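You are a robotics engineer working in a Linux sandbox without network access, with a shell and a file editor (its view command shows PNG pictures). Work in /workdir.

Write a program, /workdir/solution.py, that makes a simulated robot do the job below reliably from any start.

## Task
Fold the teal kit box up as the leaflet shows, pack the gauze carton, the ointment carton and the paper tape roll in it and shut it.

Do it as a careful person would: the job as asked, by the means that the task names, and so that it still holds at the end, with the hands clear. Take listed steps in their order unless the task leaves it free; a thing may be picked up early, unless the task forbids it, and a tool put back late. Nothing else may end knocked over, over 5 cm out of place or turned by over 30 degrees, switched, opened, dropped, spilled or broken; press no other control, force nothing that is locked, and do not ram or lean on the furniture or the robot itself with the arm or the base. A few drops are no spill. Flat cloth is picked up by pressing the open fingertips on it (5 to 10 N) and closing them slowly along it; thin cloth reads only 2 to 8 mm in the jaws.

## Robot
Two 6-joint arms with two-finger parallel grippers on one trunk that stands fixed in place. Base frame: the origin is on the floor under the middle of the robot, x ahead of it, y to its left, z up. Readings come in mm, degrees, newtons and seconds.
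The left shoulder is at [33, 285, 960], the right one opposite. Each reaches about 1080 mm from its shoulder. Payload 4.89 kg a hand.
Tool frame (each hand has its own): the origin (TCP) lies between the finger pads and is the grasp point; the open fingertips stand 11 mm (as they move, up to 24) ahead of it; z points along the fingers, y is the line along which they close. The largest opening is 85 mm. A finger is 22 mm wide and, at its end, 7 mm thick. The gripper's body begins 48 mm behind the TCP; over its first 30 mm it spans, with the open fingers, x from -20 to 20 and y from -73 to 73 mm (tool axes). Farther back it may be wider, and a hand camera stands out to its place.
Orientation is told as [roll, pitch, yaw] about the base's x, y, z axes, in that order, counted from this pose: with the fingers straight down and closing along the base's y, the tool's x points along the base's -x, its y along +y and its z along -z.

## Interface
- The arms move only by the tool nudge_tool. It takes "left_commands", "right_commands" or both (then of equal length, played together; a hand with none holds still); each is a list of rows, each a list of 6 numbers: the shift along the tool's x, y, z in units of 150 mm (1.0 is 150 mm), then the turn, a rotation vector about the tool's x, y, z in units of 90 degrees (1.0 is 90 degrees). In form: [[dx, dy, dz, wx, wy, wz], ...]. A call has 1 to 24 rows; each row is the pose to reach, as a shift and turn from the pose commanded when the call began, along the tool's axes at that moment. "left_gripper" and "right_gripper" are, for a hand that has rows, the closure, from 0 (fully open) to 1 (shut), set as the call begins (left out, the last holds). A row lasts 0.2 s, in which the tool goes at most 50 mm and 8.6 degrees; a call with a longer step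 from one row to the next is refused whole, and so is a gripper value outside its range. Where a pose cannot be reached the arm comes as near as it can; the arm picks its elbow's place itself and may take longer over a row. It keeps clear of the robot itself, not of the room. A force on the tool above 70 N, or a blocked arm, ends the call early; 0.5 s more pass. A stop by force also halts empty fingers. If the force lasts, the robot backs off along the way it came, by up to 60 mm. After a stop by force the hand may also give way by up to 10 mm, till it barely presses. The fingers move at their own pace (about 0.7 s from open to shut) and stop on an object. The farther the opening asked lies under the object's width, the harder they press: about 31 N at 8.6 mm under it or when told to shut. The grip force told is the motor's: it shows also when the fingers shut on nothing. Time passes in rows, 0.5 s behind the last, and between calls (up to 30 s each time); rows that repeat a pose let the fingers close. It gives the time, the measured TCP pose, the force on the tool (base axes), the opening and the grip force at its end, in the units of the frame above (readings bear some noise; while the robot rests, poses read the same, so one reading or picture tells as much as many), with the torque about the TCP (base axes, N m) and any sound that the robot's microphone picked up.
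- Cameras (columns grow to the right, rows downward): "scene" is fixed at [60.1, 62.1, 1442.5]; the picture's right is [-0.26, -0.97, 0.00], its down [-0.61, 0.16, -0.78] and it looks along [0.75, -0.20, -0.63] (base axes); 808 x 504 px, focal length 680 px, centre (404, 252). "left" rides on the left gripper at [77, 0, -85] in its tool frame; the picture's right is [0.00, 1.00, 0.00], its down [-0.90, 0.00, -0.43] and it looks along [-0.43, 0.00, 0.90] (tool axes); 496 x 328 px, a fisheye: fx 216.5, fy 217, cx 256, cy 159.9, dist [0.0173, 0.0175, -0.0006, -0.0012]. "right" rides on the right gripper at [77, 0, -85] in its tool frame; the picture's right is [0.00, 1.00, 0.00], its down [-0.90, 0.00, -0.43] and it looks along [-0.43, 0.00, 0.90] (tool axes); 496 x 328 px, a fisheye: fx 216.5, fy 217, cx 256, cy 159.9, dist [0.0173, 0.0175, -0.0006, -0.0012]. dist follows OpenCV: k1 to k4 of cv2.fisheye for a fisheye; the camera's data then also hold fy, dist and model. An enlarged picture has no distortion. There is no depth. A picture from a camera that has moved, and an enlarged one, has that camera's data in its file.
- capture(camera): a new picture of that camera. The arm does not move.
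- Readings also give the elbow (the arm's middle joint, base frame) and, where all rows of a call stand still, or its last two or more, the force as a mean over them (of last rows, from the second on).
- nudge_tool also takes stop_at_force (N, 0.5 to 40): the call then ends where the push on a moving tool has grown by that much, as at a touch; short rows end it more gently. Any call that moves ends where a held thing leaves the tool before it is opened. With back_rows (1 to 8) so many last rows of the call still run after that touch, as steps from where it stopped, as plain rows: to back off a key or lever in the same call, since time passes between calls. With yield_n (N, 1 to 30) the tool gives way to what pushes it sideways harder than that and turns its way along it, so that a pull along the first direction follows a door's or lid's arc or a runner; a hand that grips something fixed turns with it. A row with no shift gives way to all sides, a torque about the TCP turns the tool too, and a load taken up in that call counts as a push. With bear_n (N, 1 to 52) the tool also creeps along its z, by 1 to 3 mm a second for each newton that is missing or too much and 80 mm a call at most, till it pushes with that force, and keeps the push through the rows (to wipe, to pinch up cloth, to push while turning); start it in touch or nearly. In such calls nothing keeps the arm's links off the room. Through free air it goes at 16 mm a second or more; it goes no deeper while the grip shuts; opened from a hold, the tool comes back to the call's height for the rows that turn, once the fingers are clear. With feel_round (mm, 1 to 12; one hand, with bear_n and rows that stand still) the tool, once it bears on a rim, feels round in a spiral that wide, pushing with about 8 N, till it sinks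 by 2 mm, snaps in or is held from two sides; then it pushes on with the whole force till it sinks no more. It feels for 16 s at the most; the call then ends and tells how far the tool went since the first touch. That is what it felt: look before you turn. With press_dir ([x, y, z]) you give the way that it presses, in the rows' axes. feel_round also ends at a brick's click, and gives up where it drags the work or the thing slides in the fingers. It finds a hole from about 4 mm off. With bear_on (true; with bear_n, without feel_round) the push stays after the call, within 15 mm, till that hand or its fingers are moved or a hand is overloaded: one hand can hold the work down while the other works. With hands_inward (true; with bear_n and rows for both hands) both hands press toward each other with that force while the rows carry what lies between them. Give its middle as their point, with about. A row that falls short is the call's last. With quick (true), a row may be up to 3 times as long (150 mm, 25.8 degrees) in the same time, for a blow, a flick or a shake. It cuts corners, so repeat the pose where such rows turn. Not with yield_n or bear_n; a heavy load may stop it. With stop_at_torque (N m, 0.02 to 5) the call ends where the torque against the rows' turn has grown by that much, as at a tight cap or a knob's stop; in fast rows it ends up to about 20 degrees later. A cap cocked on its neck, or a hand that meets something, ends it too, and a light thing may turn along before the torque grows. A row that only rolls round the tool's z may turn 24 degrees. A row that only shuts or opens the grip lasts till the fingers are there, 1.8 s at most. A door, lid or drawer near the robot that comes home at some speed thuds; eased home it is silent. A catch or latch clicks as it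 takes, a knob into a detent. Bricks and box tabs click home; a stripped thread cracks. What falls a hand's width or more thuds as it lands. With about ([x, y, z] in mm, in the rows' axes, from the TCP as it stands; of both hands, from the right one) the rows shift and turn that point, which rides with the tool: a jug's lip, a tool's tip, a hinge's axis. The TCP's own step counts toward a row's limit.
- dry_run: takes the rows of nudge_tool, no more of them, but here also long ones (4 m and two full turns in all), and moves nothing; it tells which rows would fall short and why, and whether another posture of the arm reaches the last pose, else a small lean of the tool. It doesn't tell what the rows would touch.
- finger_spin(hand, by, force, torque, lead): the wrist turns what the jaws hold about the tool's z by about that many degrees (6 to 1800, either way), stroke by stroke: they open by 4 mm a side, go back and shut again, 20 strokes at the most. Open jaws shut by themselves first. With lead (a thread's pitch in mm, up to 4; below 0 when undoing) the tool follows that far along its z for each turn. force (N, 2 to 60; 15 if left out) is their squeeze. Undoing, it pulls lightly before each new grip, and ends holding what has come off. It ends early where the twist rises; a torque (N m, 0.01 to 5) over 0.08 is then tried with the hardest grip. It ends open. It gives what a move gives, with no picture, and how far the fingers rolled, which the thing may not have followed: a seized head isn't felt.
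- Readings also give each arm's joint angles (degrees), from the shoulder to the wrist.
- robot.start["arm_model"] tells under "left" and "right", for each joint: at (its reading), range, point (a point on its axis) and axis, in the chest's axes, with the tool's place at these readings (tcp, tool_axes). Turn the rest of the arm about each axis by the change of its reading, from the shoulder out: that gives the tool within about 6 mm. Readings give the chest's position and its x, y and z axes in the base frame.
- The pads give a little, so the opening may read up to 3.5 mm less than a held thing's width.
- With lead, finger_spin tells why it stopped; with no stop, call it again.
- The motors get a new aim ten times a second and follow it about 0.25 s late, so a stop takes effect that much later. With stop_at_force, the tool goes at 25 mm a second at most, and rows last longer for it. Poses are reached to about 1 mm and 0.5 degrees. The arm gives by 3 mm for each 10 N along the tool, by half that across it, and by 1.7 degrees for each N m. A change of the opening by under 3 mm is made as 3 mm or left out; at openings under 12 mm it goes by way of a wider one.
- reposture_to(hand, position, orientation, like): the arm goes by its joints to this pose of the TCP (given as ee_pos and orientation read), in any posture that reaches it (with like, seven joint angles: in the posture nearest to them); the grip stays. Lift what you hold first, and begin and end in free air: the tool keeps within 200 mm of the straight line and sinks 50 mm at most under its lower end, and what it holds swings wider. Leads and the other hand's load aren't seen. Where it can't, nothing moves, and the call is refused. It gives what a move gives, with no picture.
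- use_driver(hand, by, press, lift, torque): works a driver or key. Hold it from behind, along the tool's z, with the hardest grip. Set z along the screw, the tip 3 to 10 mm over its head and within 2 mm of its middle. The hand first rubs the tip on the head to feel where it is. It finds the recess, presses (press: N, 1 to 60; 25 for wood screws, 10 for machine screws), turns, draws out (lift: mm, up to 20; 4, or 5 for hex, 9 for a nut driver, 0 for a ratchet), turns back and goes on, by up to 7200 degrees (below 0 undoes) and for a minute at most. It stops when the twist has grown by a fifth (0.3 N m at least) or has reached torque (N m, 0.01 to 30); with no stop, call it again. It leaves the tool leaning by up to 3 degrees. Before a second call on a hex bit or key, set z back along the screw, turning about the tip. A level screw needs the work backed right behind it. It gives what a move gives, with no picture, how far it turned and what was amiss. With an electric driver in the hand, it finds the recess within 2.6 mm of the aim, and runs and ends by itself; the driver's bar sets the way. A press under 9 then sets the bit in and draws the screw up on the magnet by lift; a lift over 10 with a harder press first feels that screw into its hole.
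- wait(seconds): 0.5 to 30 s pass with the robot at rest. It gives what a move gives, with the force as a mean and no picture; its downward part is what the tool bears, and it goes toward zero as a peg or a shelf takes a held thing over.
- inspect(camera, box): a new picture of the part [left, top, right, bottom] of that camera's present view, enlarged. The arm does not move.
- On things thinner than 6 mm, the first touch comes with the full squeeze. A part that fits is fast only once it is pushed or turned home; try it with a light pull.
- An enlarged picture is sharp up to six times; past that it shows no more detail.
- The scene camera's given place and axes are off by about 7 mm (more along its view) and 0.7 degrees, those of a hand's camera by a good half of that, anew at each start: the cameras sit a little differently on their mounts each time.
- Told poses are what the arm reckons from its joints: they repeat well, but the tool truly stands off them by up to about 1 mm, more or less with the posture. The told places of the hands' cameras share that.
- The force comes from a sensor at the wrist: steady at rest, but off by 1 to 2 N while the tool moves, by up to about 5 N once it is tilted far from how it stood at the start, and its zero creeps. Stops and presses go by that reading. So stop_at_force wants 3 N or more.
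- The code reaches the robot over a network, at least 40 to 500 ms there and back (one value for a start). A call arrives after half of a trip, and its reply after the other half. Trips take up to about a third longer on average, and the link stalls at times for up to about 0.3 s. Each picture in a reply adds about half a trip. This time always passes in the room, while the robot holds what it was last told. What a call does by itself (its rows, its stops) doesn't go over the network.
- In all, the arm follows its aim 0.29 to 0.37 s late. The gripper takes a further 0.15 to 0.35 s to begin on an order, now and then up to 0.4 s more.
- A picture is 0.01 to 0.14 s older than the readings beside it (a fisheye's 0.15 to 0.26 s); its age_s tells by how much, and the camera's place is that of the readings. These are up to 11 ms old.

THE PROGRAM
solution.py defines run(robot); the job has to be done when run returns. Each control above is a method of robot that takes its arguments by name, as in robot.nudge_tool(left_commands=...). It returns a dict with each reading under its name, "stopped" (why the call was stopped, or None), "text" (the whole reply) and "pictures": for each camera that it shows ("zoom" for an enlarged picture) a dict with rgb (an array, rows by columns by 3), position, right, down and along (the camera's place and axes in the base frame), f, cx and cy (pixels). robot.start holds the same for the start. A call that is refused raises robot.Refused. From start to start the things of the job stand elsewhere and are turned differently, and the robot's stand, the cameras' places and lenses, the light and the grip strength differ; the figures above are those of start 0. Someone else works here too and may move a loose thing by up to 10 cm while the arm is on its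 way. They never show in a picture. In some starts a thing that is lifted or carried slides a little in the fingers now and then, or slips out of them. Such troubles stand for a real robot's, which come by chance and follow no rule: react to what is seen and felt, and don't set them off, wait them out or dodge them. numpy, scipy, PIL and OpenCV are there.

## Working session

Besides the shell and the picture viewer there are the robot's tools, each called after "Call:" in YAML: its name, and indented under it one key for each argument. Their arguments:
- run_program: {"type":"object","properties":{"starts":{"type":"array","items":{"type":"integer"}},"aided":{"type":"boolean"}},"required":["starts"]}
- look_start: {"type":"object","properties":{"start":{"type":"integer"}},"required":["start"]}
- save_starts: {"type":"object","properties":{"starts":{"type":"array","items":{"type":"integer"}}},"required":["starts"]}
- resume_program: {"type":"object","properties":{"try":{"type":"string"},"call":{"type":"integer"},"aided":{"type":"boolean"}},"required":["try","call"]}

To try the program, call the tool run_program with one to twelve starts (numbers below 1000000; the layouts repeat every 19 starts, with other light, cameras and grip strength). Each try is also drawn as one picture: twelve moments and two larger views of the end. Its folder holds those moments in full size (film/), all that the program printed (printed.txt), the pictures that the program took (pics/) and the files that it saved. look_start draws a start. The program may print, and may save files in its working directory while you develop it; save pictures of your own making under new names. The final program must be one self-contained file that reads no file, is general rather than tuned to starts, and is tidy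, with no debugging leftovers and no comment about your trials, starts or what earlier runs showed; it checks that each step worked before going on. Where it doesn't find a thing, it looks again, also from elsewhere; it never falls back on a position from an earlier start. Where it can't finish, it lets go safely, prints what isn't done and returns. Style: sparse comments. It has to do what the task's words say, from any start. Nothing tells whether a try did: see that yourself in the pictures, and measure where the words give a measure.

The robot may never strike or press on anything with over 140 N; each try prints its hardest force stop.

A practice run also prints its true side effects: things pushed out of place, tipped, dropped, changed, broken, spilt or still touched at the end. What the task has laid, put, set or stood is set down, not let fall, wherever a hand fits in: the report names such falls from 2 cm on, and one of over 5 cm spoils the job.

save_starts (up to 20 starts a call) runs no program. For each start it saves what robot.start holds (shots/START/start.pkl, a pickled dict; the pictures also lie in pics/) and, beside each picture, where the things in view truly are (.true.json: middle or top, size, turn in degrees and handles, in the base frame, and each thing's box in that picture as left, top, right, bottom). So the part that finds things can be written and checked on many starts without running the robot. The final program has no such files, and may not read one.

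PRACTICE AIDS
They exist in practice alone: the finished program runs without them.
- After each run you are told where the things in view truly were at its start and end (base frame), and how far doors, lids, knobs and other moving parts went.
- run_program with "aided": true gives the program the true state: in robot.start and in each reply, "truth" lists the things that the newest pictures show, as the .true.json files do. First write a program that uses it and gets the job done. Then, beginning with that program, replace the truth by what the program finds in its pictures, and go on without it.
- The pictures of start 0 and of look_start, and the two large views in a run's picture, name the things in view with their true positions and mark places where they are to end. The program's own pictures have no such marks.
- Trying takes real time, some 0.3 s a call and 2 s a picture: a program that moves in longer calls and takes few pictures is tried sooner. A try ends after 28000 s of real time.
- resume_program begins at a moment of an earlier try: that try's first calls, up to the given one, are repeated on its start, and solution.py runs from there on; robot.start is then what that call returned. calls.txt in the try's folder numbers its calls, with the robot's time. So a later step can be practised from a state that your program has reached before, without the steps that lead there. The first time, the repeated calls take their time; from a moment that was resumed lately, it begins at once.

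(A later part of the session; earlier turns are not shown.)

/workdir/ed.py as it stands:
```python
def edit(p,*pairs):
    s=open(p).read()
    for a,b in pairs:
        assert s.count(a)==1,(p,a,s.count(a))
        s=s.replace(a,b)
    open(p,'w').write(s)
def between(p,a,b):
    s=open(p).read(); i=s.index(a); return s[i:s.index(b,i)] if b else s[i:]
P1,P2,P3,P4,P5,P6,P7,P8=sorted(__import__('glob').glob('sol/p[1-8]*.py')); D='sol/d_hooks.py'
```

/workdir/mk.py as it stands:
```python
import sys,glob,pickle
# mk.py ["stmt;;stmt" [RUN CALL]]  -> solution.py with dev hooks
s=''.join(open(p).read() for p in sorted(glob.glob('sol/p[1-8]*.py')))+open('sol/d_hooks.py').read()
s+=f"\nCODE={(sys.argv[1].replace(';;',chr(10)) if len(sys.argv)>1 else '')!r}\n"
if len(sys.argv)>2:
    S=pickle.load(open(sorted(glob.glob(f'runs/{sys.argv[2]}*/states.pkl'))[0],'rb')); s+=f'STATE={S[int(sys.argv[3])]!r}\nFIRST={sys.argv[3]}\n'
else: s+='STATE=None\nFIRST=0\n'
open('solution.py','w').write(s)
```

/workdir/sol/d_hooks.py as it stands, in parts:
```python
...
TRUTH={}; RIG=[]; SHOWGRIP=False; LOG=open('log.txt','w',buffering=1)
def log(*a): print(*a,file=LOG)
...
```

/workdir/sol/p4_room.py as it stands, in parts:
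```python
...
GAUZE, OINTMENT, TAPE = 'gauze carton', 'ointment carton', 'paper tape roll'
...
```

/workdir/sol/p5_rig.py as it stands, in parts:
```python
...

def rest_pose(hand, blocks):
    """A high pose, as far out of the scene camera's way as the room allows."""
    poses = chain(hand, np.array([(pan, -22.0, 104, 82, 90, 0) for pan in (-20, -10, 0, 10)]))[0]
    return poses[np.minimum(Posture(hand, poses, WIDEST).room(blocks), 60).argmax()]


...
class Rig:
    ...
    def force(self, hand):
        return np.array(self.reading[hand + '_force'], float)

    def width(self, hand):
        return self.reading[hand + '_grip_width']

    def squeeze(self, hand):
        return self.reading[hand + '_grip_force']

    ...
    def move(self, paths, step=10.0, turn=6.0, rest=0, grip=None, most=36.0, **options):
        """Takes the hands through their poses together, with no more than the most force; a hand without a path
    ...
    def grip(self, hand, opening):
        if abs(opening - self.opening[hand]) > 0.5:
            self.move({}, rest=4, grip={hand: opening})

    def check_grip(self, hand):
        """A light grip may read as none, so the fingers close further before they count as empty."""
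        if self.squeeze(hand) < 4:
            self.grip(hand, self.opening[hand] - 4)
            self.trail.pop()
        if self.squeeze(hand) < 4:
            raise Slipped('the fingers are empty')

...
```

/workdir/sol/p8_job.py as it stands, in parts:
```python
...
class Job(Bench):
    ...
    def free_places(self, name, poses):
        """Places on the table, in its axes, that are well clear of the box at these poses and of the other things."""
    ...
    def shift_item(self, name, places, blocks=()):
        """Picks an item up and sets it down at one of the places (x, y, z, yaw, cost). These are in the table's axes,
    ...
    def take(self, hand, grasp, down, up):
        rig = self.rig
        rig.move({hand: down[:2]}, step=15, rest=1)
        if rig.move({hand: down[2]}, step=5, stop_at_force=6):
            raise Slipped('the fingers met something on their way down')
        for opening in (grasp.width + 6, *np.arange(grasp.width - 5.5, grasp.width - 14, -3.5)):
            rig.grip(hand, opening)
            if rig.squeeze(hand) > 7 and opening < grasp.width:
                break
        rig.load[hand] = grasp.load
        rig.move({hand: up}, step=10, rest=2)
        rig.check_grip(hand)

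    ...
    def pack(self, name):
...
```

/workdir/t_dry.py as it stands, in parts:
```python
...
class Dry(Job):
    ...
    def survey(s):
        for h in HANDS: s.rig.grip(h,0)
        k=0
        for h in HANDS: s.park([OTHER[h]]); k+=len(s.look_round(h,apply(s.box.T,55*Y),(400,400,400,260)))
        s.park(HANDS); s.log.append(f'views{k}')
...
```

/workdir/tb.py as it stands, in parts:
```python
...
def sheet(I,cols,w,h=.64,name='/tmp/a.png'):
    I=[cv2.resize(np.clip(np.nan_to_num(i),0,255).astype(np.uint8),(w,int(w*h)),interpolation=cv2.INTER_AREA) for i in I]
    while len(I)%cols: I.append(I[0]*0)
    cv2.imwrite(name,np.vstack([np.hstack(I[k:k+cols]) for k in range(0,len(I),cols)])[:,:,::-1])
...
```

Call:
resume_program:
  try: "053_start39"
  call: 445

```text
start 39: the program ran to its end; ended at 1494 s after 137 calls; force stops 0; side effects: w gauze broken; picture: runs/056_start39/film.png
truly, at the start (base frame, mm): teal kit box middle [726.0, -142.0, 741.0], turned 52.0 degrees; gauze carton middle [911.0, -460.0, 751.0], turned 143.0 degrees; teal kit box inside top [725.0, -141.0, 743.0], turned 52.0 degrees; ointment carton middle [1048.0, -430.0, 750.0], turned -166.0 degrees; paper tape roll middle [417.0, 70.0, 749.0], turned 71.0 degrees; teal kit box lid flap middle [507.0, 32.0, 741.0], turned to 0.0 degrees (shut 90.0, open 0.0); teal kit box right lid wing middle [639.0, 61.0, 741.0], turned to 0.0 degrees (shut 90.0, open 0.0); teal kit box lid middle [576.0, -23.0, 741.0], turned to 0.0 degrees (shut 90.0, open 0.0); teal kit box right back ear middle [721.0, 9.0, 741.0], turned to 0.0 degrees (shut 90.0, open 0.0); teal kit box back wall middle [649.0, -81.0, 741.0], turned to -0.0 degrees (shut 90.0, open 0.0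); teal kit box left lid wing middle [509.0, -104.0, 741.0], turned to 0.0 degrees (shut 90.0, open 0.0); teal kit box left front ear middle [733.0, -294.0, 741.0], turned to -0.0 degrees (shut 90.0, open 0.0); teal kit box left side middle [655.0, -232.0, 741.0], turned to 0.0 degrees (shut 90.0, open 0.0); teal kit box left back ear middle [578.0, -172.0, 741.0], turned to 0.0 degrees (shut 90.0, open 0.0); teal kit box right side middle [798.0, -51.0, 741.0], turned to 0.0 degrees (shut 90.0, open 0.0); teal kit box front wall middle [803.0, -203.0, 741.0], turned to -0.0 degrees (shut 90.0, open 0.0)
truly, at the end (base frame, mm): teal kit box middle [548.0, -136.0, 741.0], turned -135.0 degrees; gauze carton middle [676.0, 211.0, 751.0], turned -14.0 degrees; teal kit box inside top [550.0, -137.0, 743.0], turned -135.0 degrees; ointment carton middle [1048.0, -428.0, 750.0], turned -166.0 degrees; paper tape roll middle [417.0, 70.0, 749.0], turned 71.0 degrees; teal kit box lid flap middle [738.0, -322.0, 782.0], turned to 64.0 degrees (shut 90.0, open 0.0); teal kit box left lid wing middle [744.0, -210.0, 774.0], turned to 98.9 degrees (shut 90.0, open 0.0); teal kit box lid middle [684.0, -269.0, 755.0], turned to -0.4 degrees (shut 90.0, open 0.0); teal kit box right lid wing middle [625.0, -330.0, 774.0], turned to 95.6 degrees (shut 90.0, open 0.0)
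truly, parts that move: teal kit box lid flap turns from 90 (shut) to 0 (open) degrees: 0 at the start, 0 to 64 on the way, 64 at the end; teal kit box right lid wing turns from 90 (shut) to 0 (open) degrees: 0 at the start, 0 to 95.6 on the way, 95.6 at the end; teal kit box lid turns from 90 (shut) to 0 (open) degrees: 0 at the start, -0.4 to 0 on the way, -0.4 at the end; teal kit box right back ear turns from 90 (shut) to 0 (open) degrees: 0 at the start, 0 to 94 on the way, 94 at the end; teal kit box back wall turns from 90 (shut) to 0 (open) degrees: -0 at the start, -0 to 7 on the way, 7 at the end; teal kit box left lid wing turns from 90 (shut) to 0 (open) degrees: 0 at the start, 0 to 98.9 on the way, 98.9 at the end; teal kit box left front ear turns from 90 (shut) to 0 (open) degrees: -0 at the start, -0 to -0 on the way, -0 at the end; teal kit box left side turns from 90 (shut) to 0 (open) degrees: 0 at the start, 0 to 90.5 on the way, 90.5 at the end
```

```bash
cd /workdir && grep PROBE runs/056_start39/log.txt | cut -c7- | paste -sd'|' | fold -w 220
```

```text
gauze -6 1:54.8/2>54.8/3|gauze -6 1:55.2/2>55.2/1|gauze -6 1:54.8/2>54.8/4|gauze -6 0:55.6/0>55.6/0 3:54.4/12>54.4/11|gauze -6 0:55.6/0>55.6/0 3:54.4/10>54.4/9|gauze -6 0:55.6/0>55.6/0 3:54.4/10>54.4/10|gauze -6 -1 2:52.
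7/0>52.7/0CRACK|gauze -6 -1 2:52.7/0>52.7/0|gauze -6 1:54.0/0>54.0/0|gauze -6 4:51.7/2>51.7/2|gauze -6 4:51.7/1>51.7/1|gauze -6 4:51.7/1>51.7/0|gauze -6 1:53.5/0>53.5/0|gauze -6 2:53.5/0>53.5/0|gauze -6 1:53.5/0>53.5/0|g
auze -6 0.5:54.8/0>54.8/0|ointm -6 1:27.9/3>27.9/3|ointm -6 1:27.9/4>27.9/3|ointm -6 1:27.9/1>27.9/1|ointm -6 0:27.9/0>27.9/0 3:27.5/14>27.5/13|ointm -6 0:27.9/0>27.9/0 3:27.5/14>27.5/13|ointm -6 0:27.9/0>27.9/0 3:27.5/1
3>27.5/14|ointm -6 -1 2:27.5/7>27.5/6|ointm -6 -1 2:27.5/9>27.5/9|ointm -6 1:27.9/3>27.9/2|ointm -6 4:27.3/20>27.3/20|ointm -6 4:27.3/18>27.3/18|ointm -6 4:27.3/20>27.3/20|ointm -6 1:27.9/1>27.9/2|ointm -6 2:27.5/6>27.5/
6|ointm -6 1:27.9/1>27.9/2|ointm -6 0.5:27.9/0>27.9/0
```

```bash
cd /workdir && cat > /tmp/code.txt <<'E'
def probe(hand,grasp,down,up,j=j,robot=robot):
    rig=j.rig
    rig.move({hand: down[:2]}, step=15, rest=1); rig.move({hand: down[2]}, step=5, stop_at_force=6)
    k=0
    for d in (-6,1,-6,1.5,-6,2,-6,2,-6,4,-6,5,-6,7,-6):
        rig.heard=''; rig.grip(hand,grasp.width-d); a=(rig.width(hand),rig.squeeze(hand))
        if d>0 or k in (0,14):
            t=rig.reading['text']
            p=robot.inspect(camera=hand,box=[176,165,336,271])['pictures']['zoom']['rgb']
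            cv2.imwrite(f'z{grasp.name[0]}{k:02d}_{d}.png',p[:,:,::-1])
            log('PROBE',d,a,rig.heard,rig.force(hand),{x:TRUTH[grasp.name][x] for x in ('centre','size','yaw') if x in TRUTH[grasp.name]})
        k+=1
    log(TRUTH[grasp.name])
    rig.grip(hand,grasp.width+10); rig.move({hand: up}, step=10, rest=2); rig.trail=[]
    raise ZeroDivisionError
j.take=probe
for n in (GAUZE,):
    try: j.pack(n)
    except ZeroDivisionError: pass
E
python mk.py "$(cat /tmp/code.txt)" 053_start39 445
```

```text
(no output)
```

Call:
resume_program:
  try: "053_start39"
  call: 445
  aided: true

```text
start 39: the program ran to its end; ended at 1261 s after 40 calls; force stops 0; side effects: w gauze broken; picture: runs/057_start39/film.png
truly, at the start (base frame, mm): teal kit box middle [726.0, -142.0, 741.0], turned 52.0 degrees; gauze carton middle [911.0, -460.0, 751.0], turned 143.0 degrees; teal kit box inside top [725.0, -141.0, 743.0], turned 52.0 degrees; ointment carton middle [1048.0, -430.0, 750.0], turned -166.0 degrees; paper tape roll middle [417.0, 70.0, 749.0], turned 71.0 degrees; teal kit box lid flap middle [507.0, 32.0, 741.0], turned to 0.0 degrees (shut 90.0, open 0.0); teal kit box right lid wing middle [639.0, 61.0, 741.0], turned to 0.0 degrees (shut 90.0, open 0.0); teal kit box lid middle [576.0, -23.0, 741.0], turned to 0.0 degrees (shut 90.0, open 0.0); teal kit box right back ear middle [721.0, 9.0, 741.0], turned to 0.0 degrees (shut 90.0, open 0.0); teal kit box back wall middle [649.0, -81.0, 741.0], turned to -0.0 degrees (shut 90.0, open 0.0); teal kit box left lid wing middle [509.0, -104.0, 741.0], turned to 0.0 degrees (shut 90.0, open 0.0); teal kit box left front ear middle [733.0, -294.0, 741.0], turned to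 -0.0 degrees (shut 90.0, open 0.0); teal kit box left side middle [655.0, -232.0, 741.0], turned to 0.0 degrees (shut 90.0, open 0.0); teal kit box left back ear middle [578.0, -172.0, 741.0], turned to 0.0 degrees (shut 90.0, open 0.0); teal kit box right side middle [798.0, -51.0, 741.0], turned to 0.0 degrees (shut 90.0, open 0.0); teal kit box front wall middle [803.0, -203.0, 741.0], turned to -0.0 degrees (shut 90.0, open 0.0)
truly, at the end (base frame, mm): teal kit box middle [548.0, -136.0, 741.0], turned -135.0 degrees; gauze carton middle [676.0, 211.0, 751.0], turned -14.0 degrees; teal kit box inside top [550.0, -137.0, 743.0], turned -135.0 degrees; ointment carton middle [1048.0, -430.0, 750.0], turned -166.0 degrees; paper tape roll middle [417.0, 70.0, 749.0], turned 71.0 degrees; teal kit box left side middle [612.0, -70.0, 766.0], turned to 90.5 degrees (shut 90.0, open 0.0); leaflet middle [954.0, 32.0, 873.0], turned -45.0 degrees; teal kit box wall top middle [498.0, -86.0, 790.0], turned to 84.0 degrees (shut 90.0, open 0.0); teal kit box front wall middle [495.0, -83.0, 766.0], turned to 89.4 degrees (shut 90.0, open 0.0); teal kit box inner wall middle [501.0, -88.0, 767.0], turned to 95.1 degrees (shut 90.0, open 0.0); teal kit box left back ear middle [644.0, -139.0, 765.0], turned to 91.2 degrees (shut 90.0, open 0.0); teal kit box back wall middle [618.0, -204.0, 744.0], turned to 7.0 degrees (shut 90.0, open 0.0); teal kit box left lid wing middle [744.0, -210.0, 774.0], turned to 98.9 degrees (shut 90.0, open 0.0)
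truly, parts that move: teal kit box lid flap turns from 90 (shut) to 0 (open) degrees: 0 at the start, 0 to 64 on the way, 64 at the end; teal kit box right lid wing turns from 90 (shut) to 0 (open) degrees: 0 at the start, 0 to 95.6 on the way, 95.6 at the end; teal kit box lid turns from 90 (shut) to 0 (open) degrees: 0 at the start, -0.4 to 0 on the way, -0.4 at the end; teal kit box right back ear turns from 90 (shut) to 0 (open) degrees: 0 at the start, 0 to 94 on the way, 94 at the end; teal kit box back wall turns from 90 (shut) to 0 (open) degrees: -0 at the start, -0 to 7 on the way, 7 at the end; teal kit box left lid wing turns from 90 (shut) to 0 (open) degrees: 0 at the start, 0 to 98.9 on the way, 98.9 at the end; teal kit box left front ear turns from 90 (shut) to 0 (open) degrees: -0 at the start, -0 to -0 on the way, -0 at the end; teal kit box left side turns from 90 (shut) to 0 (open) degrees: 0 at the start, 0 to 90.5 on the way, 90.5 at the end
```

```bash
cd /workdir && tail -11 runs/057_start39/log.txt | cut -c1-400; cat > t_x.py <<'E'
from tb import *
F=sorted(glob.glob('runs/057_start39/zg*.png')); I=[]
for f in F:
    i=cv2.imread(f); cv2.putText(i,f.split('/')[-1],(10,30),0,1,(0,255,255),2); I.append(i[:,:,::-1])
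sheet(I,3,500)
E
python t_x.py
```

```text
  STOP 466 stopped in row 5 (right hand): the held thing left the tool; the comma
   466 heard: crack
PROBE 2 (53.1, 0.1) heard: crack [-0.1  1.2 -0.2] {'centre': [677.0, 211.0, 751.0], 'size': [58.0, 55.0, 22.0], 'yaw': -15.0}
PROBE 2 (53.1, 0.0)  [ 0.2  1.  -0.3] {'centre': [677.0, 211.0, 751.0], 'size': [58.0, 55.0, 22.0], 'yaw': -15.0}
PROBE 4 (51.7, 1.6)  [-0.1  1.  -0.2] {'centre': [677.0, 211.0, 751.0], 'size': [58.0, 55.0, 22.0], 'yaw': -15.0}
  STOP 476 stopped in row 5 (right hand): the held thing left the tool; the comma
PROBE 5 (50.4, 0.1)  [ 0.   0.9 -0.6] {'centre': [676.0, 211.0, 751.0], 'size': [58.0, 55.0, 22.0], 'yaw': -14.0}
PROBE 7 (49.1, 2.6)  [-0.3  1.1 -0.4] {'centre': [676.0, 211.0, 751.0], 'size': [58.0, 55.0, 22.0], 'yaw': -14.0}
PROBE -6 (60.9, 0.2)  [-0.2  1.  -0.5] {'centre': [676.0, 211.0, 751.0], 'size': [58.0, 55.0, 22.0], 'yaw': -14.0}
{'name': 'gauze carton', 'centre': [676.0, 211.0, 751.0], 'size': [58.0, 55.0, 22.0], 'yaw': -14.0, 'tilt': 0, 'foot_top_z': [740.0, 762.0]}
# 485 end {'front': 89, 'top': 84, 'inner': 95, 'back': 7, 'lid': 0, 'flap': 64, 'ns': 89, 'nbe': 94, 'nw': 96, 'fs': 90, 'fbe': 91, 'fw': 99}
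```

View /tmp/a.png

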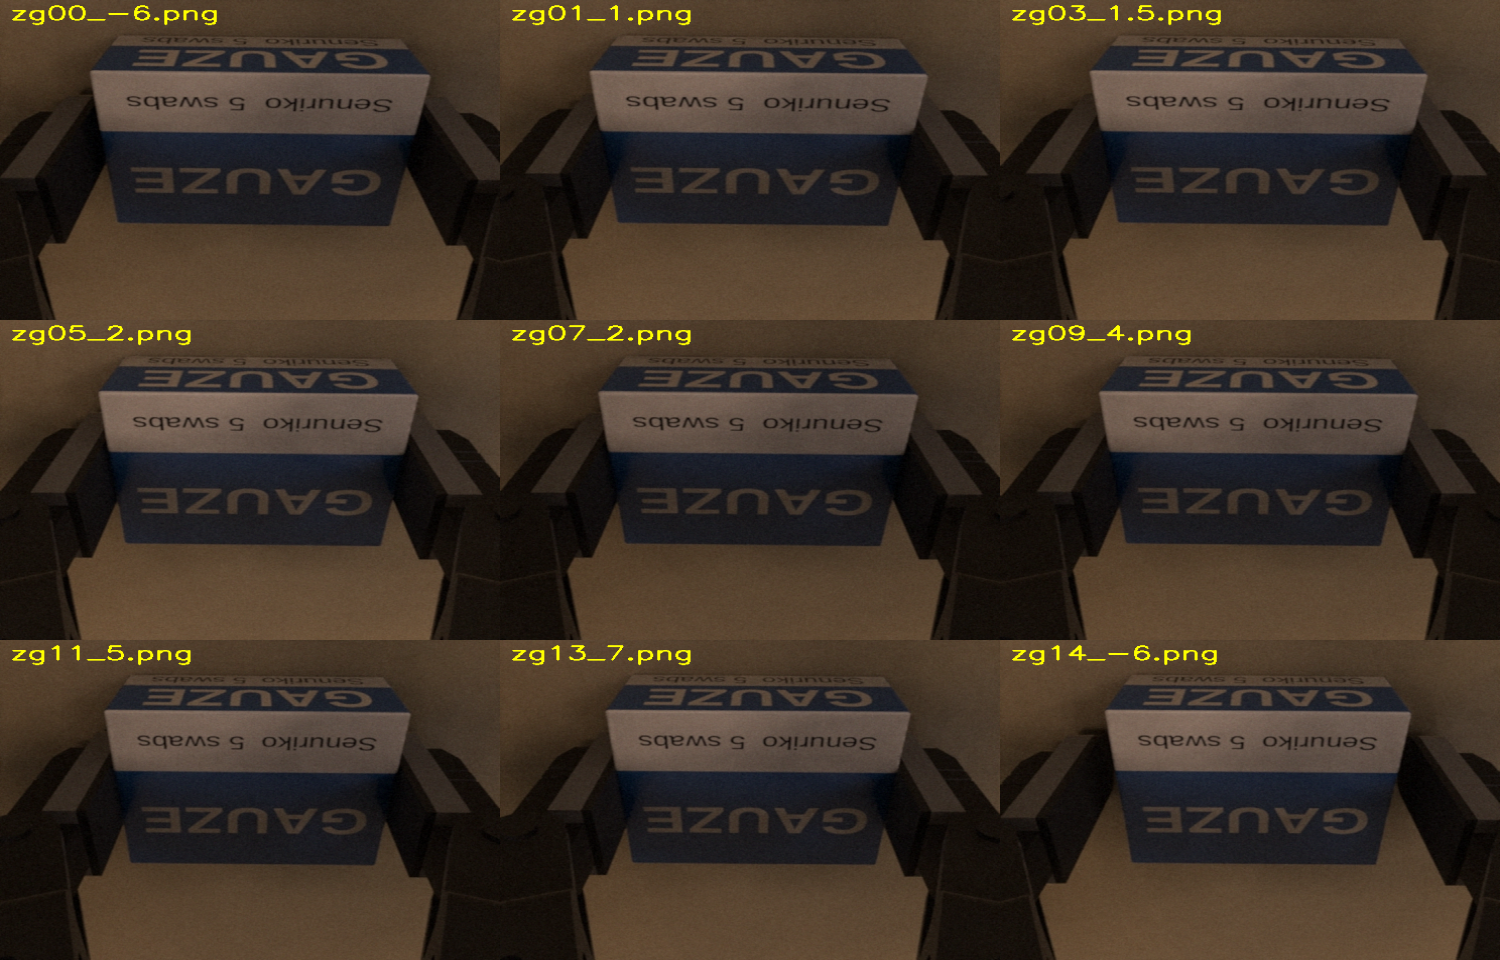

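```bash
cd /workdir
cat > /tmp/code.txt <<'E'
def probe(hand,grasp,down,up,j=j,robot=robot):
    rig=j.rig
    rig.move({hand: down[:2]}, step=15, rest=1); rig.move({hand: down[2]}, step=5, stop_at_force=6)
    out=[]
    for o in ((61,58,55,52,49) if grasp.name==GAUZE else (31,28,25,22)):
        rig.grip(hand,o); out.append(f'{o}:{rig.width(hand)}/{rig.squeeze(hand):.0f}')
        if rig.squeeze(hand)>2.5: break
    W=o+3; out.append('|')
    for d in [3]*5+[3.3,2.7,3.6,2.5,4,2.3,1,1,2,1.7,1.5,1.3]:
        rig.grip(hand,W-d+6); rig.grip(hand,W-d+3); rig.grip(hand,W-d); w=rig.width(hand); f=rig.squeeze(hand)
        out.append(f'{d}:{f:.0f}')
        if W-w>0.9+f/15 or (d>1.2 and f<0.6):
            out.append(f'STEP({w})'); W-=3.2
    log('PROBE',grasp.name[:5],*out,rig.heard); rig.heard=''
    rig.grip(hand,grasp.width+10); rig.move({hand: up}, step=10, rest=2); rig.trail=[]
    raise ZeroDivisionError
j.take=probe
j.survey()
for n in (GAUZE,OINTMENT):
    try: j.shift_item(n,j.free_places(n,[j.box.T]))
    except ZeroDivisionError: pass
E
python mk.py "$(cat /tmp/code.txt)"
```

```text
(no output)
```

Call:
run_program:
  starts: [39,32,36,35,52]
  aided: true

```text
start 39: the program ran to its end; ended at 381 s after 156 calls; force stops 0; side effects: w gauze broken; picture: runs/058_start39/film.png
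truly, at the start (base frame, mm): teal kit box middle [726.0, -142.0, 741.0], turned 52.0 degrees; gauze carton middle [911.0, -460.0, 751.0], turned 143.0 degrees; teal kit box inside top [725.0, -141.0, 743.0], turned 52.0 degrees; ointment carton middle [1048.0, -430.0, 750.0], turned -166.0 degrees; paper tape roll middle [417.0, 70.0, 749.0], turned 71.0 degrees; teal kit box lid flap middle [507.0, 32.0, 741.0], turned to 0.0 degrees (shut 90.0, open 0.0); teal kit box right lid wing middle [639.0, 61.0, 741.0], turned to 0.0 degrees (shut 90.0, open 0.0); teal kit box lid middle [576.0, -23.0, 741.0], turned to 0.0 degrees (shut 90.0, open 0.0); teal kit box right back ear middle [721.0, 9.0, 741.0], turned to 0.0 degrees (shut 90.0, open 0.0); teal kit box back wall middle [649.0, -81.0, 741.0], turned to -0.0 degrees (shut 90.0, open 0.0); teal kit box left lid wing middle [509.0, -104.0, 741.0], turned to 0.0 degrees (shut 90.0, open 0.0); teal kit box left front ear middle [733.0, -294.0, 741.0], turned to -0.0 degrees (shut 90.0, open 0.0); teal kit box left side middle [655.0, -232.0, 741.0], turned to 0.0 degrees (shut 90.0, open 0.0); teal kit box left back ear middle [578.0, -172.0, 741.0], turned to 0.0 degrees (shut 90.0, open 0.0); teal kit box right side middle [798.0, -51.0, 741.0], turned to 0.0 degrees (shut 90.0, open 0.0); teal kit box front wall middle [803.0, -203.0, 741.0], turned to -0.0 degrees (shut 90.0, open 0.0)
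truly, at the end (base frame, mm): teal kit box middle [726.0, -142.0, 742.0], turned 52.0 degrees; gauze carton middle [912.0, -461.0, 751.0], turned 143.0 degrees; teal kit box inside top [725.0, -141.0, 743.0], turned 52.0 degrees; ointment carton middle [1048.0, -428.0, 750.0], turned -166.0 degrees; paper tape roll middle [417.0, 70.0, 749.0], turned 71.0 degrees; teal kit box front wall middle [804.0, -203.0, 741.0], turned to -0.0 degrees (shut 90.0, open 0.0); teal kit box back wall middle [649.0, -81.0, 742.0], turned to 0.0 degrees (shut 90.0, open 0.0); teal kit box right side middle [798.0, -51.0, 742.0], turned to 0.0 degrees (shut 90.0, open 0.0); teal kit box left side middle [655.0, -232.0, 742.0], turned to 0.0 degrees (shut 90.0, open 0.0); teal kit box wall top middle [825.0, -220.0, 741.0], turned to -0.0 degrees (shut 90.0, open 0.0); teal kit box right back ear middle [721.0, 9.0, 742.0], turned to 0.0 degrees (shut 90.0, open 0.0); teal kit box left back ear middle [578.0, -172.0, 742.0], turned to 0.0 degrees (shut 90.0, open 0.0); teal kit box inner wall middle [846.0, -236.0, 741.0], turned to -0.0 degrees (shut 90.0, open 0.0); teal kit box right front ear middle [876.0, -113.0, 742.0], turned to 0.0 degrees (shut 90.0, open 0.0); teal kit box left front ear middle [733.0, -294.0, 741.0], turned to 0.0 degrees (shut 90.0, open 0.0); teal kit box lid middle [576.0, -23.0, 741.0], turned to -0.0 degrees (shut 90.0, open 0.0)
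truly, parts that move: teal kit box lid flap turns from 90 (shut) to 0 (open) degrees: 0 at the start, 0 to 0 on the way, 0 at the end; teal kit box right lid wing turns from 90 (shut) to 0 (open) degrees: 0 at the start, 0 to 0 on the way, 0 at the end; teal kit box lid turns from 90 (shut) to 0 (open) degrees: 0 at the start, 0 to 0 on the way, -0 at the end; teal kit box right back ear turns from 90 (shut) to 0 (open) degrees: 0 at the start, 0 to 0 on the way, 0 at the end; teal kit box back wall turns from 90 (shut) to 0 (open) degrees: -0 at the start, -0 to -0 on the way, 0 at the end; teal kit box left lid wing turns from 90 (shut) to 0 (open) degrees: 0 at the start, 0 to 0 on the way, 0 at the end; teal kit box left front ear turns from 90 (shut) to 0 (open) degrees: -0 at the start, -0 to -0 on the way, 0 at the end; teal kit box left side turns from 90 (shut) to 0 (open) degrees: 0 at the start, 0 to 0 on the way, 0 at the end

start 32: the program ran to its end; ended at 335 s after 159 calls; force stops 0; side effects: none; picture: runs/058_start32/film.png
truly, at the start (base frame, mm): teal kit box middle [720.0, -156.0, 741.0], turned -162.0 degrees; gauze carton middle [932.0, -473.0, 751.0], turned 27.0 degrees; teal kit box inside top [720.0, -157.0, 743.0], turned -162.0 degrees; ointment carton middle [1054.0, -425.0, 750.0], turned -90.0 degrees; paper tape roll middle [671.0, 199.0, 749.0], turned -14.0 degrees; teal kit box right back ear middle [641.0, -285.0, 741.0], turned to 0.0 degrees (shut 90.0, open 0.0); teal kit box right lid wing middle [680.0, -373.0, 741.0], turned to 0.0 degrees (shut 90.0, open 0.0); teal kit box inner wall middle [672.0, -11.0, 741.0], turned to -0.0 degrees (shut 90.0, open 0.0); teal kit box right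 side middle [610.0, -192.0, 741.0], turned to 0.0 degrees (shut 90.0, open 0.0); teal kit box right front ear middle [579.0, -97.0, 741.0], turned to -0.0 degrees (shut 90.0, open 0.0); teal kit box wall top middle [680.0, -36.0, 741.0], turned to -0.0 degrees (shut 90.0, open 0.0); teal kit box front wall middle [689.0, -62.0, 741.0], turned to -0.0 degrees (shut 90.0, open 0.0); teal kit box back wall middle [750.0, -249.0, 741.0], turned to -0.0 degrees (shut 90.0, open 0.0); teal kit box lid middle [779.0, -337.0, 741.0], turned to -0.0 degrees (shut 90.0, open 0.0); teal kit box lid flap middle [807.0, -421.0, 741.0], turned to 0.0 degrees (shut 90.0, open 0.0); teal kit box left front ear middle [798.0, -25.0, 741.0], turned to -0.0 degrees (shut 90.0, open 0.0)
truly, at the end (base frame, mm): teal kit box middle [720.0, -156.0, 742.0], turned -162.0 degrees; gauze carton middle [931.0, -472.0, 751.0], turned 27.0 degrees; teal kit box inside top [720.0, -157.0, 743.0], turned -162.0 degrees; ointment carton middle [1056.0, -427.0, 750.0], turned -48.0 degrees; paper tape roll middle [671.0, 199.0, 749.0], turned -14.0 degrees; teal kit box left lid wing middle [880.0, -307.0, 741.0], turned to 0.0 degrees (shut 90.0, open 0.0); teal kit box lid flap middle [807.0, -421.0, 741.0], turned to 0.0 degrees (shut 90.0, open 0.0); teal kit box left back ear middle [860.0, -212.0, 742.0], turned to 0.0 degrees (shut 90.0, open 0.0); teal kit box lid middle [779.0, -337.0, 741.0], turned to 0.0 degrees (shut 90.0, open 0.0); teal kit box back wall middle [750.0, -249.0, 742.0], turned to -0.0 degrees (shut 90.0, open 0.0); teal kit box left side middle [829.0, -119.0, 742.0], turned to 0.0 degrees (shut 90.0, open 0.0); teal kit box right lid wing middle [680.0, -373.0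, 741.0], turned to 0.0 degrees (shut 90.0, open 0.0); teal kit box right back ear middle [641.0, -285.0, 742.0], turned to 0.0 degrees (shut 90.0, open 0.0); leaflet middle [949.0, 25.0, 873.0], turned -47.0 degrees
truly, parts that move: teal kit box right back ear turns from 90 (shut) to 0 (open) degrees: 0 at the start, 0 to 0 on the way, 0 at the end; teal kit box right lid wing turns from 90 (shut) to 0 (open) degrees: 0 at the start, 0 to 0 on the way, 0 at the end; teal kit box inner wall turns from 90 (shut) to 0 (open) degrees: -0 at the start, -0 to -0 on the way, -0 at the end; teal kit box right side turns from 90 (shut) to 0 (open) degrees: 0 at the start, 0 to 0 on the way, 0 at the end; teal kit box right front ear turns from 90 (shut) to 0 (open) degrees: -0 at the start, -0 to -0 on the way, 0 at the end; teal kit box wall top turns from 90 (shut) to 0 (open) degrees: -0 at the start, -0 to -0 on the way, -0 at the end; teal kit box front wall turns from 90 (shut) to 0 (open) degrees: -0 at the start, -0 to -0 on the way, 0 at the end; teal kit box back wall turns from 90 (shut) to 0 (open) degrees: -0 at the start, -0 to -0 on the way, -0 at the end

start 36: the program ran to its end; ended at 335 s after 158 calls; force stops 0; side effects: none; picture: runs/058_start36/film.png
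truly, at the start (base frame, mm): teal kit box middle [722.0, -195.0, 741.0], turned -123.0 degrees; gauze carton middle [1120.0, -386.0, 751.0], turned -177.0 degrees; teal kit box inside top [723.0, -196.0, 743.0], turned -123.0 degrees; ointment carton middle [955.0, -519.0, 750.0], turned 169.0 degrees; paper tape roll middle [620.0, 247.0, 749.0], turned 79.0 degrees; teal kit box left front ear middle [702.0, -43.0, 741.0], turned to -0.0 degrees (shut 90.0, open 0.0); teal kit box inner wall middle [594.0, -111.0, 741.0], turned to 0.0 degrees (shut 90.0, open 0.0); teal kit box right front ear middle [575.0, -236.0, 741.0], turned to -0.0 degrees (shut 90.0, open 0.0); teal kit box right side middle [658.0, -291.0, 741.0], turned to 0.0 degrees (shut 90.0, open 0.0); teal kit box wall top middle [617.0, -126.0, 741.0], turned to -0.0 degrees (shut 90.0, open 0.0); teal kit box front wall middle [640.0, -141.0, 741.0], turned to -0.0 degrees (shut 90.0, open 0.0); teal kit box right back ear middle [740.0, -345.0, 741.0], turned to 0.0 degrees (shut 90.0, open 0.0); teal kit box left side middle [786.0, -98.0, 741.0], turned to 0.0 degrees (shut 90.0, open 0.0); leaflet middle [929.0, 42.0, 873.0], turned -48.0 degrees
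truly, at the end (base frame, mm): teal kit box middle [722.0, -195.0, 742.0], turned -123.0 degrees; gauze carton middle [1122.0, -385.0, 751.0], turned -176.0 degrees; teal kit box inside top [723.0, -196.0, 743.0], turned -123.0 degrees; ointment carton middle [954.0, -520.0, 750.0], turned 169.0 degrees; paper tape roll middle [620.0, 247.0, 749.0], turned 79.0 degrees; teal kit box lid flap middle [955.0, -349.0, 741.0], turned to 0.0 degrees (shut 90.0, open 0.0); teal kit box right lid wing middle [826.0, -390.0, 741.0], turned to 0.0 degrees (shut 90.0, open 0.0); teal kit box lid middle [881.0, -300.0, 741.0], turned to 0.0 degrees (shut 90.0, open 0.0); teal kit box right back ear middle [740.0, -345.0, 742.0], turned to 0.0 degrees (shut 90.0, open 0.0); teal kit box left lid wing middle [942.0, -214.0, 741.0], turned to 0.0 degrees (shut 90.0, open 0.0); teal kit box back wall middle [804.0, -249.0, 741.0], turned to -0.0 degrees (shut 90.0, open 0.0); teal kit box right side middle [658.0, -291.0, 742.0], turned to 0.0 degrees (shut 90.0, open 0.0); teal kit box left back ear middle [867.0, -152.0, 742.0], turned to 0.0 degrees (shut 90.0, open 0.0)
truly, parts that move: teal kit box left front ear turns from 90 (shut) to 0 (open) degrees: -0 at the start, -0 to -0 on the way, 0 at the end; teal kit box inner wall turns from 90 (shut) to 0 (open) degrees: 0 at the start, 0 to 0 on the way, -0 at the end; teal kit box right front ear turns from 90 (shut) to 0 (open) degrees: -0 at the start, -0 to -0 on the way, 0 at the end; teal kit box right side turns from 90 (shut) to 0 (open) degrees: 0 at the start, 0 to 0 on the way, 0 at the end; teal kit box wall top turns from 90 (shut) to 0 (open) degrees: -0 at the start, -0 to -0 on the way, -0 at the end; teal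 kit box front wall turns from 90 (shut) to 0 (open) degrees: -0 at the start, -0 to -0 on the way, 0 at the end; teal kit box right back ear turns from 90 (shut) to 0 (open) degrees: 0 at the start, 0 to 0 on the way, 0 at the end; teal kit box left side turns from 90 (shut) to 0 (open) degrees: 0 at the start, 0 to 0 on the way, 0 at the end

start 35: the program ran to its end; ended at 356 s after 161 calls; force stops 0; side effects: none; picture: runs/058_start35/film.png
truly, at the start (base frame, mm): teal kit box middle [644.0, -225.0, 741.0], turned -161.0 degrees; gauze carton middle [892.0, -552.0, 751.0], turned 22.0 degrees; teal kit box inside top [645.0, -227.0, 743.0], turned -161.0 degrees; ointment carton middle [983.0, -436.0, 750.0], turned 161.0 degrees; paper tape roll middle [522.0, 52.0, 749.0], turned 157.0 degrees; teal kit box right back ear middle [566.0, -355.0, 741.0], turned to 0.0 degrees (shut 90.0, open 0.0); teal kit box right lid wing middle [607.0, -443.0, 741.0], turned to 0.0 degrees (shut 90.0, open 0.0); teal kit box inner wall middle [595.0, -81.0, 741.0], turned to -0.0 degrees (shut 90.0, open 0.0); teal kit box wall top middle [603.0, -106.0, 741.0], turned to -0.0 degrees (shut 90.0, open 0.0); teal kit box right side middle [535.0, -263.0, 741.0], turned to 0.0 degrees (shut 90.0, open 0.0); teal kit box front wall middle [612.0, -132.0, 741.0], turned to -0.0 degrees (shut 90.0, open 0.0); teal kit box right front ear middle [502.0, -168.0, 741.0], turned to -0.0 degrees (shut 90.0, open 0.0); teal kit box back wall middle [676.0, -318.0, 741.0], turned to -0.0 degrees (shut 90.0, open 0.0); teal kit box left front ear middle [721.0, -93.0, 741.0], turned to -0.0 degrees (shut 90.0, open 0.0); teal kit box lid middle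 [706.0, -406.0, 741.0], turned to -0.0 degrees (shut 90.0, open 0.0); teal kit box lid flap middle [735.0, -490.0, 741.0], turned to 0.0 degrees (shut 90.0, open 0.0)
truly, at the end (base frame, mm): teal kit box middle [644.0, -225.0, 742.0], turned -161.0 degrees; gauze carton middle [891.0, -551.0, 751.0], turned 21.0 degrees; teal kit box inside top [645.0, -227.0, 743.0], turned -161.0 degrees; ointment carton middle [983.0, -437.0, 750.0], turned 162.0 degrees; paper tape roll middle [522.0, 52.0, 749.0], turned 157.0 degrees; teal kit box left lid wing middle [806.0, -375.0, 741.0], turned to 0.0 degrees (shut 90.0, open 0.0); teal kit box left back ear middle [785.0, -280.0, 742.0], turned to 0.0 degrees (shut 90.0, open 0.0); teal kit box lid flap middle [735.0, -490.0, 741.0], turned to 0.0 degrees (shut 90.0, open 0.0); teal kit box lid middle [706.0, -406.0, 741.0], turned to 0.0 degrees (shut 90.0, open 0.0); teal kit box back wall middle [676.0, -318.0, 742.0], turned to -0.0 degrees (shut 90.0, open 0.0); teal kit box left side middle [753.0, -188.0, 742.0], turned to 0.0 degrees (shut 90.0, open 0.0); teal kit box right lid wing middle [607.0, -443.0, 741.0], turned to 0.0 degrees (shut 90.0, open 0.0); leaflet middle [878.0, -48.0, 873.0], turned -45.0 degrees; teal kit box right back ear middle [566.0, -355.0, 742.0], turned to 0.0 degrees (shut 90.0, open 0.0); teal kit box left front ear middle [721.0, -93.0, 742.0], turned to 0.0 degrees (shut 90.0, open 0.0)
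truly, parts that move: teal kit box right back ear turns from 90 (shut) to 0 (open) degrees: 0 at the start, 0 to 0 on the way, 0 at the end; teal kit box right lid wing turns from 90 (shut) to 0 (open) degrees: 0 at the start, 0 to 0 on the way, 0 at the end; teal kit box inner wall turns from 90 (shut) to 0 (open) degrees: -0 at the start, -0 to -0 on the way, -0 at the end; teal kit box wall top turns from 90 (shut) to 0 (open) degrees: -0 at the start, -0 to -0 on the way, -0 at the end; teal kit box right side turns from 90 (shut) to 0 (open) degrees: 0 at the start, 0 to 0 on the way, 0 at the end; teal kit box front wall turns from 90 (shut) to 0 (open) degrees: -0 at the start, -0 to -0 on the way, 0 at the end; teal kit box right front ear turns from 90 (shut) to 0 (open) degrees: -0 at the start, -0 to -0 on the way, 0 at the end; teal kit box back wall turns from 90 (shut) to 0 (open) degrees: -0 at the start, -0 to -0 on the way, -0 at the end

start 52: the program ran to its end; ended at 331 s after 156 calls; force stops 0; side effects: none; picture: runs/058_start52/film.png
truly, at the start (base frame, mm): teal kit box middle [616.0, 319.0, 741.0], turned -107.0 degrees; gauze carton middle [959.0, 199.0, 751.0], turned -76.0 degrees; teal kit box inside top [618.0, 319.0, 743.0], turned -107.0 degrees; ointment carton middle [1077.0, 202.0, 750.0], turned -30.0 degrees; paper tape roll middle [368.0, 319.0, 749.0], turned -57.0 degrees; teal kit box left front ear middle [555.0, 459.0, 741.0], turned to -0.0 degrees (shut 90.0, open 0.0); teal kit box inner wall middle [470.0, 365.0, 741.0], turned to 0.0 degrees (shut 90.0, open 0.0); teal kit box wall top middle [496.0, 357.0, 741.0], turned to -0.0 degrees (shut 90.0, open 0.0); teal kit box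 right side middle [582.0, 209.0, 741.0], turned to 0.0 degrees (shut 90.0, open 0.0); teal kit box front wall middle [522.0, 348.0, 741.0], turned to -0.0 degrees (shut 90.0, open 0.0); teal kit box right back ear middle [675.0, 180.0, 741.0], turned to 0.0 degrees (shut 90.0, open 0.0); teal kit box left side middle [650.0, 430.0, 741.0], turned to 0.0 degrees (shut 90.0, open 0.0); teal kit box right front ear middle [486.0, 239.0, 741.0], turned to -0.0 degrees (shut 90.0, open 0.0); teal kit box right lid wing middle [770.0, 161.0, 741.0], turned to 0.0 degrees (shut 90.0, open 0.0); leaflet middle [735.0, 595.0, 873.0], turned 1.0 degrees; teal kit box left back ear middle [744.0, 400.0, 741.0], turned to 0.0 degrees (shut 90.0, open 0.0)
truly, at the end (base frame, mm): teal kit box middle [616.0, 319.0, 742.0], turned -107.0 degrees; gauze carton middle [959.0, 199.0, 751.0], turned -76.0 degrees; teal kit box inside top [618.0, 319.0, 743.0], turned -107.0 degrees; ointment carton middle [1077.0, 201.0, 750.0], turned -30.0 degrees; paper tape roll middle [368.0, 319.0, 749.0], turned -57.0 degrees; teal kit box lid flap middle [883.0, 236.0, 741.0], turned to 0.0 degrees (shut 90.0, open 0.0); teal kit box lid middle [799.0, 262.0, 741.0], turned to -0.0 degrees (shut 90.0, open 0.0); teal kit box left lid wing middle [833.0, 362.0, 741.0], turned to 0.0 degrees (shut 90.0, open 0.0); teal kit box right lid wing middle [770.0, 161.0, 741.0], turned to 0.0 degrees (shut 90.0, open 0.0); teal kit box back wall middle [710.0, 290.0, 742.0], turned to -0.0 degrees (shut 90.0, open 0.0); teal kit box left back ear middle [744.0, 400.0, 742.0], turned to 0.0 degrees (shut 90.0, open 0.0); teal kit box right back ear middle [675.0, 180.0, 742.0], turned to 0.0 degrees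 (shut 90.0, open 0.0)
truly, parts that move: teal kit box left front ear turns from 90 (shut) to 0 (open) degrees: -0 at the start, -0 to -0 on the way, -0 at the end; teal kit box inner wall turns from 90 (shut) to 0 (open) degrees: 0 at the start, 0 to 0 on the way, 0 at the end; teal kit box wall top turns from 90 (shut) to 0 (open) degrees: -0 at the start, -0 to -0 on the way, 0 at the end; teal kit box right side turns from 90 (shut) to 0 (open) degrees: 0 at the start, 0 to 0 on the way, 0 at the end; teal kit box front wall turns from 90 (shut) to 0 (open) degrees: -0 at the start, -0 to -0 on the way, -0 at the end; teal kit box right back ear turns from 90 (shut) to 0 (open) degrees: 0 at the start, 0 to 0 on the way, 0 at the end; teal kit box left side turns from 90 (shut) to 0 (open) degrees: 0 at the start, 0 to 0 on the way, 0 at the end; teal kit box right front ear turns from 90 (shut) to 0 (open) degrees: -0 at the start, -0 to -0 on the way, -0 at the end
```

```bash
cd /workdir && grep PROBE runs/058_*/log.txt | cut -c15-17,31-
```

```text
32/ gauze 61:61.2/0 58:58.3/0 55:55.3/0 52:54.3/10 | 3:8 3:10 3:8 3:11 3:8 3.3:11 2.7:8 3.6:10 2.5:6 4:15 2.3:0 STEP(52.8) 1:3 1:1 2:5 1.7:4 1.5:4 1.3:4 
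32/ ointm 31:31.2/0 28:28.3/0 25:27.6/10 | 3:12 3:12 3:12 3:12 3:12 3.3:12 2.7:9 3.6:13 2.5:10 4:16 2.3:7 1:2 1:3 2:7 1.7:5 1.5:4 1.3:4 
35/ gauze 61:61.2/0 58:58.5/0 55:55.1/0 52:54.3/10 | 3:9 3:9 3:9 3:8 3:8 3.3:9 2.7:8 3.6:11 2.5:5 4:12 2.3:5 1:2 1:2 2:4 1.7:4 1.5:1 1.3:2 
35/ ointm 31:30.8/0 28:28.1/1 25:27.7/10 | 3:11 3:10 3:10 3:10 3:10 3.3:10 2.7:8 3.6:12 2.5:8 4:13 2.3:4 1:1 1:3 2:5 1.7:4 1.5:4 1.3:3 
36/ gauze 61:61.1/0 58:58.2/0 55:55.0/0 52:54.4/8 | 3:8 3:7 3:8 3:8 3:8 3.3:10 2.7:6 3.6:12 2.5:6 4:11 2.3:6 1:2 1:1 2:5 1.7:5 1.5:5 1.3:1 
36/ ointm 31:31.4/0 28:28.2/0 25:27.5/10 | 3:8 3:10 3:10 3:9 3:10 3.3:10 2.7:8 3.6:13 2.5:6 4:13 2.3:6 1:2 1:3 2:7 1.7:5 1.5:5 1.3:4 
39/ gauze 61:61.1/0 58:58.4/0 55:57.1/10 | 3:10 3:10 3:11 3:10 3:10 3.3:9 2.7:10 3.6:15 2.5:9 4:14 2.3:0 STEP(56.1) 1:0 1:0 2:1 STEP(53.5) 1.7:12 1.5:13 1.3:13 heard: crack
39/ ointm 31:30.9/0 28:27.9/0 25:27.5/13 | 3:13 3:12 3:13 3:13 3:13 3.3:16 2.7:10 3.6:18 2.5:10 4:21 2.3:10 1:3 1:4 2:9 1.7:6 1.5:4 1.3:4 
52/ gauze 61:61.2/0 58:58.4/0 55:55.2/0 52:54.3/6 | 3:8 3:7 3:7 3:8 3:8 3.3:7 2.7:6 3.6:10 2.5:4 4:10 2.3:4 1:1 1:2 2:2 1.7:3 1.5:1 1.3:2 
52/ ointm 31:30.8/0 28:27.9/0 25:27.6/7 | 3:9 3:7 3:9 3:9 3:7 3.3:9 2.7:7 3.6:11 2.5:7 4:11 2.3:5 1:1 1:2 2:5 1.7:3 1.5:2 1.3:3 
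```

```bash
cd /workdir && export OMP_NUM_THREADS=1
cat > /tmp/e1.py <<'E'
import sys; sys.path.insert(0,'/workdir')
from ed import *
edit(P8,('''        for opening in (grasp.width + 6, *np.arange(grasp.width - 5.5, grasp.width - 14, -3.5)):
            rig.grip(hand, opening)
            if rig.squeeze(hand) > 7 and opening < grasp.width:
''','''        for opening in np.arange(grasp.width + 5.5, grasp.width - 10, -GRIP_STEP):
            rig.grip(hand, opening)
            if rig.squeeze(hand) > FELT and opening < grasp.width:
'''))
edit(P5,('''        """A light grip may read as none, so the fingers close further before they count as empty."""
        if self.squeeze(hand) < 4:
            self.grip(hand, self.opening[hand] - 4)
            self.trail.pop()
        if self.squeeze(hand) < 4:
''','''        """The fingers close a little further before they count as empty."""
        if self.squeeze(hand) < FELT:
            self.grip(hand, self.opening[hand] - GRIP_STEP)
            self.trail.pop()
        if self.squeeze(hand) < FELT:
'''),('''def rest_pose(''','''GRIP_STEP = 3.0  # the fingers close on a carton in steps this small, so as not to dent it
FELT = 3.0  # the least grip force that tells of a thing between them


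def rest_pose('''))
E
python /tmp/e1.py; grep -n -B3 -A3 "REACH 232" runs/053_start35/log.txt | cut -c1-250; sed -n '/shift_item gauze/,/#.*carry/p' runs/053_start36/log.txt | cut -c1-150 | head -50
```

```text
53-#222 fold front 90
54-   plan r[180,68,12] l[10,-5,3,30,0,0]
55- 227 see -48,-14,0.5 err [1.  1.5] 0.3 0.91/477 sd0.2
56:  REACH 232 right hand : row 7 (row 7: the arm would meet the robot's body; short by 6.0 mm and 0.0 degrees) gap 94 -19,-20 own 267 69
57-   SHORT 232 right 6 0 q [ -46.7   51.7    0.   152.6  173.1   26.  -124. ] want [ -45.3   52.9  152.4  176.8   25.2 -120.9]
58-  REACH 233 right hand : row 2 (row 2: the arm would meet the robot's body; short by 6.0 mm and 0.0 degrees) gap 93 -19,-20 own 267 68
59-   SHORT 233 right 52 0 q [ -46.4   51.8    0.   152.6  173.8   25.9 -123.5] want [ -45.3   37.4  154.2  163.1   25.2 -120.9]
#363 shift_item gauze carton
#363 shift_item gauze carton
   plan r turn 0 lean -52 [0, 0, 0, 0] [0, 190, 3, 90]
 370 gauze box -224,534,-44 err [-0.   0.4] -1 z751
   holds 375 49.5 54.1 18.4
 380 see -43,-158,0.7 err [ 1.3 -1.5] 0.1 0.90/397 sd0.3
   holds 381 49.5 54.1 18.1
 388 see -43,-155,0.6 err [ 2.2 -3. ] 0.0 0.76/436 sd0.3
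 391 gauze box -2,190,-88 err [ 2.5 -0.4] 1 z754
#391 shift_item gauze carton
#391 draw_near gauze carton
 400 gauze box -51,91,-89 err [ 0.6 -0.3] -1 z754
   plan l turn 0 lean 0 [0, 0, 0, 0] [-30, -20, 3, 90]
 406 gauze box -52,90,-88 err [0.6 0.7] 0 z754
   holds 411 49.5 54.1 16.3
 415 see -43,-155,0.6 err [  39.2 -106. ] -1.0 0.00/505 sd30.0
 428 see1 -91,-256,1.4 err [ 1.  -0.2] -0.2 0.90/994 sd0.2
 TROUBLE 428 Failed the box has moved in persist pack shift_item confirm
 448 see -92,-253,1.2 err [ 3.9 -1.5] -0.4 0.93/581 sd0.3
 451 gauze box -2,188,-88 err [0.6 0.9] 1 z754
#451 shift_item gauze carton
   plan l turn 0 lean -30 [0, 0, 0, 0] [-440, -360, 0, 150]
 455 gauze box -2,188,-90 err [1.1 0.4] -1 z754
   holds 460 49.5 54.4 16.5
   holds 463 49.5 54.4 16.7
 469 see -91,-256,1.7 err [ 1.4 -0.3] 0.1 0.98/500 sd0.2
 472 gauze box -352,-94,-31 err [0.1 0.2] 0 z751
#472 carry
#486 shift_item gauze carton
   plan r turn 0 lean -30 [0, 0, 0, 0] [-30, -20, 3, 270]
 493 gauze box -395,-197,-29 err [0.1 0.7] 0 z751
   holds 498 49.5 54.1 18.7
 502 see -45,-162,0.1 err [ 1.7 -0.9] 0.5 0.88/490 sd0.2
   holds 502 49.5 54.1 18.9
 509 see -50,-163,-1.0 err [ 1.6 -0.3] 0.4 0.86/518 sd0.2
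 512 gauze box -29,-17,-88 err [ 1.1 -1. ] 1 z754
#512 shift_item ointment carton
   plan r turn 0 lean 0 [0, 0, 0, 180] [8, 48, 3, 180]
 518 ointm box -20,513,-55 err [ 0.2 -0. ] 0 z750
   holds 523 22.5 27.5 18.1
 528 see -49,-163,-0.9 err [ 1.4 -0.5] 0.5 0.87/526 sd0.2
   holds 528 22.5 27.5 18.2
 535 see -50,-163,-1.0 err [ 1.8 -0.2] 0.4 0.88/553 sd0.2
 538 ointm box 8,49,1 err [ 1.7 -0.1] 1 z753
#538 shift_item paper tape roll
   plan r turn 0 lean 0 [0, 0, 0, 0] [32, -10, 3, 0]
 543 paper box -316,-269,-44 err [ 0.7 -0.2] 11 z749
   holds 548 38.5 43.2 19.8
 553 see -50,-163,-1.1 err [ 1.7 -0.3] 0.3 0.89/458 sd0.2
   holds 553 38.5 43.2 20.1
```

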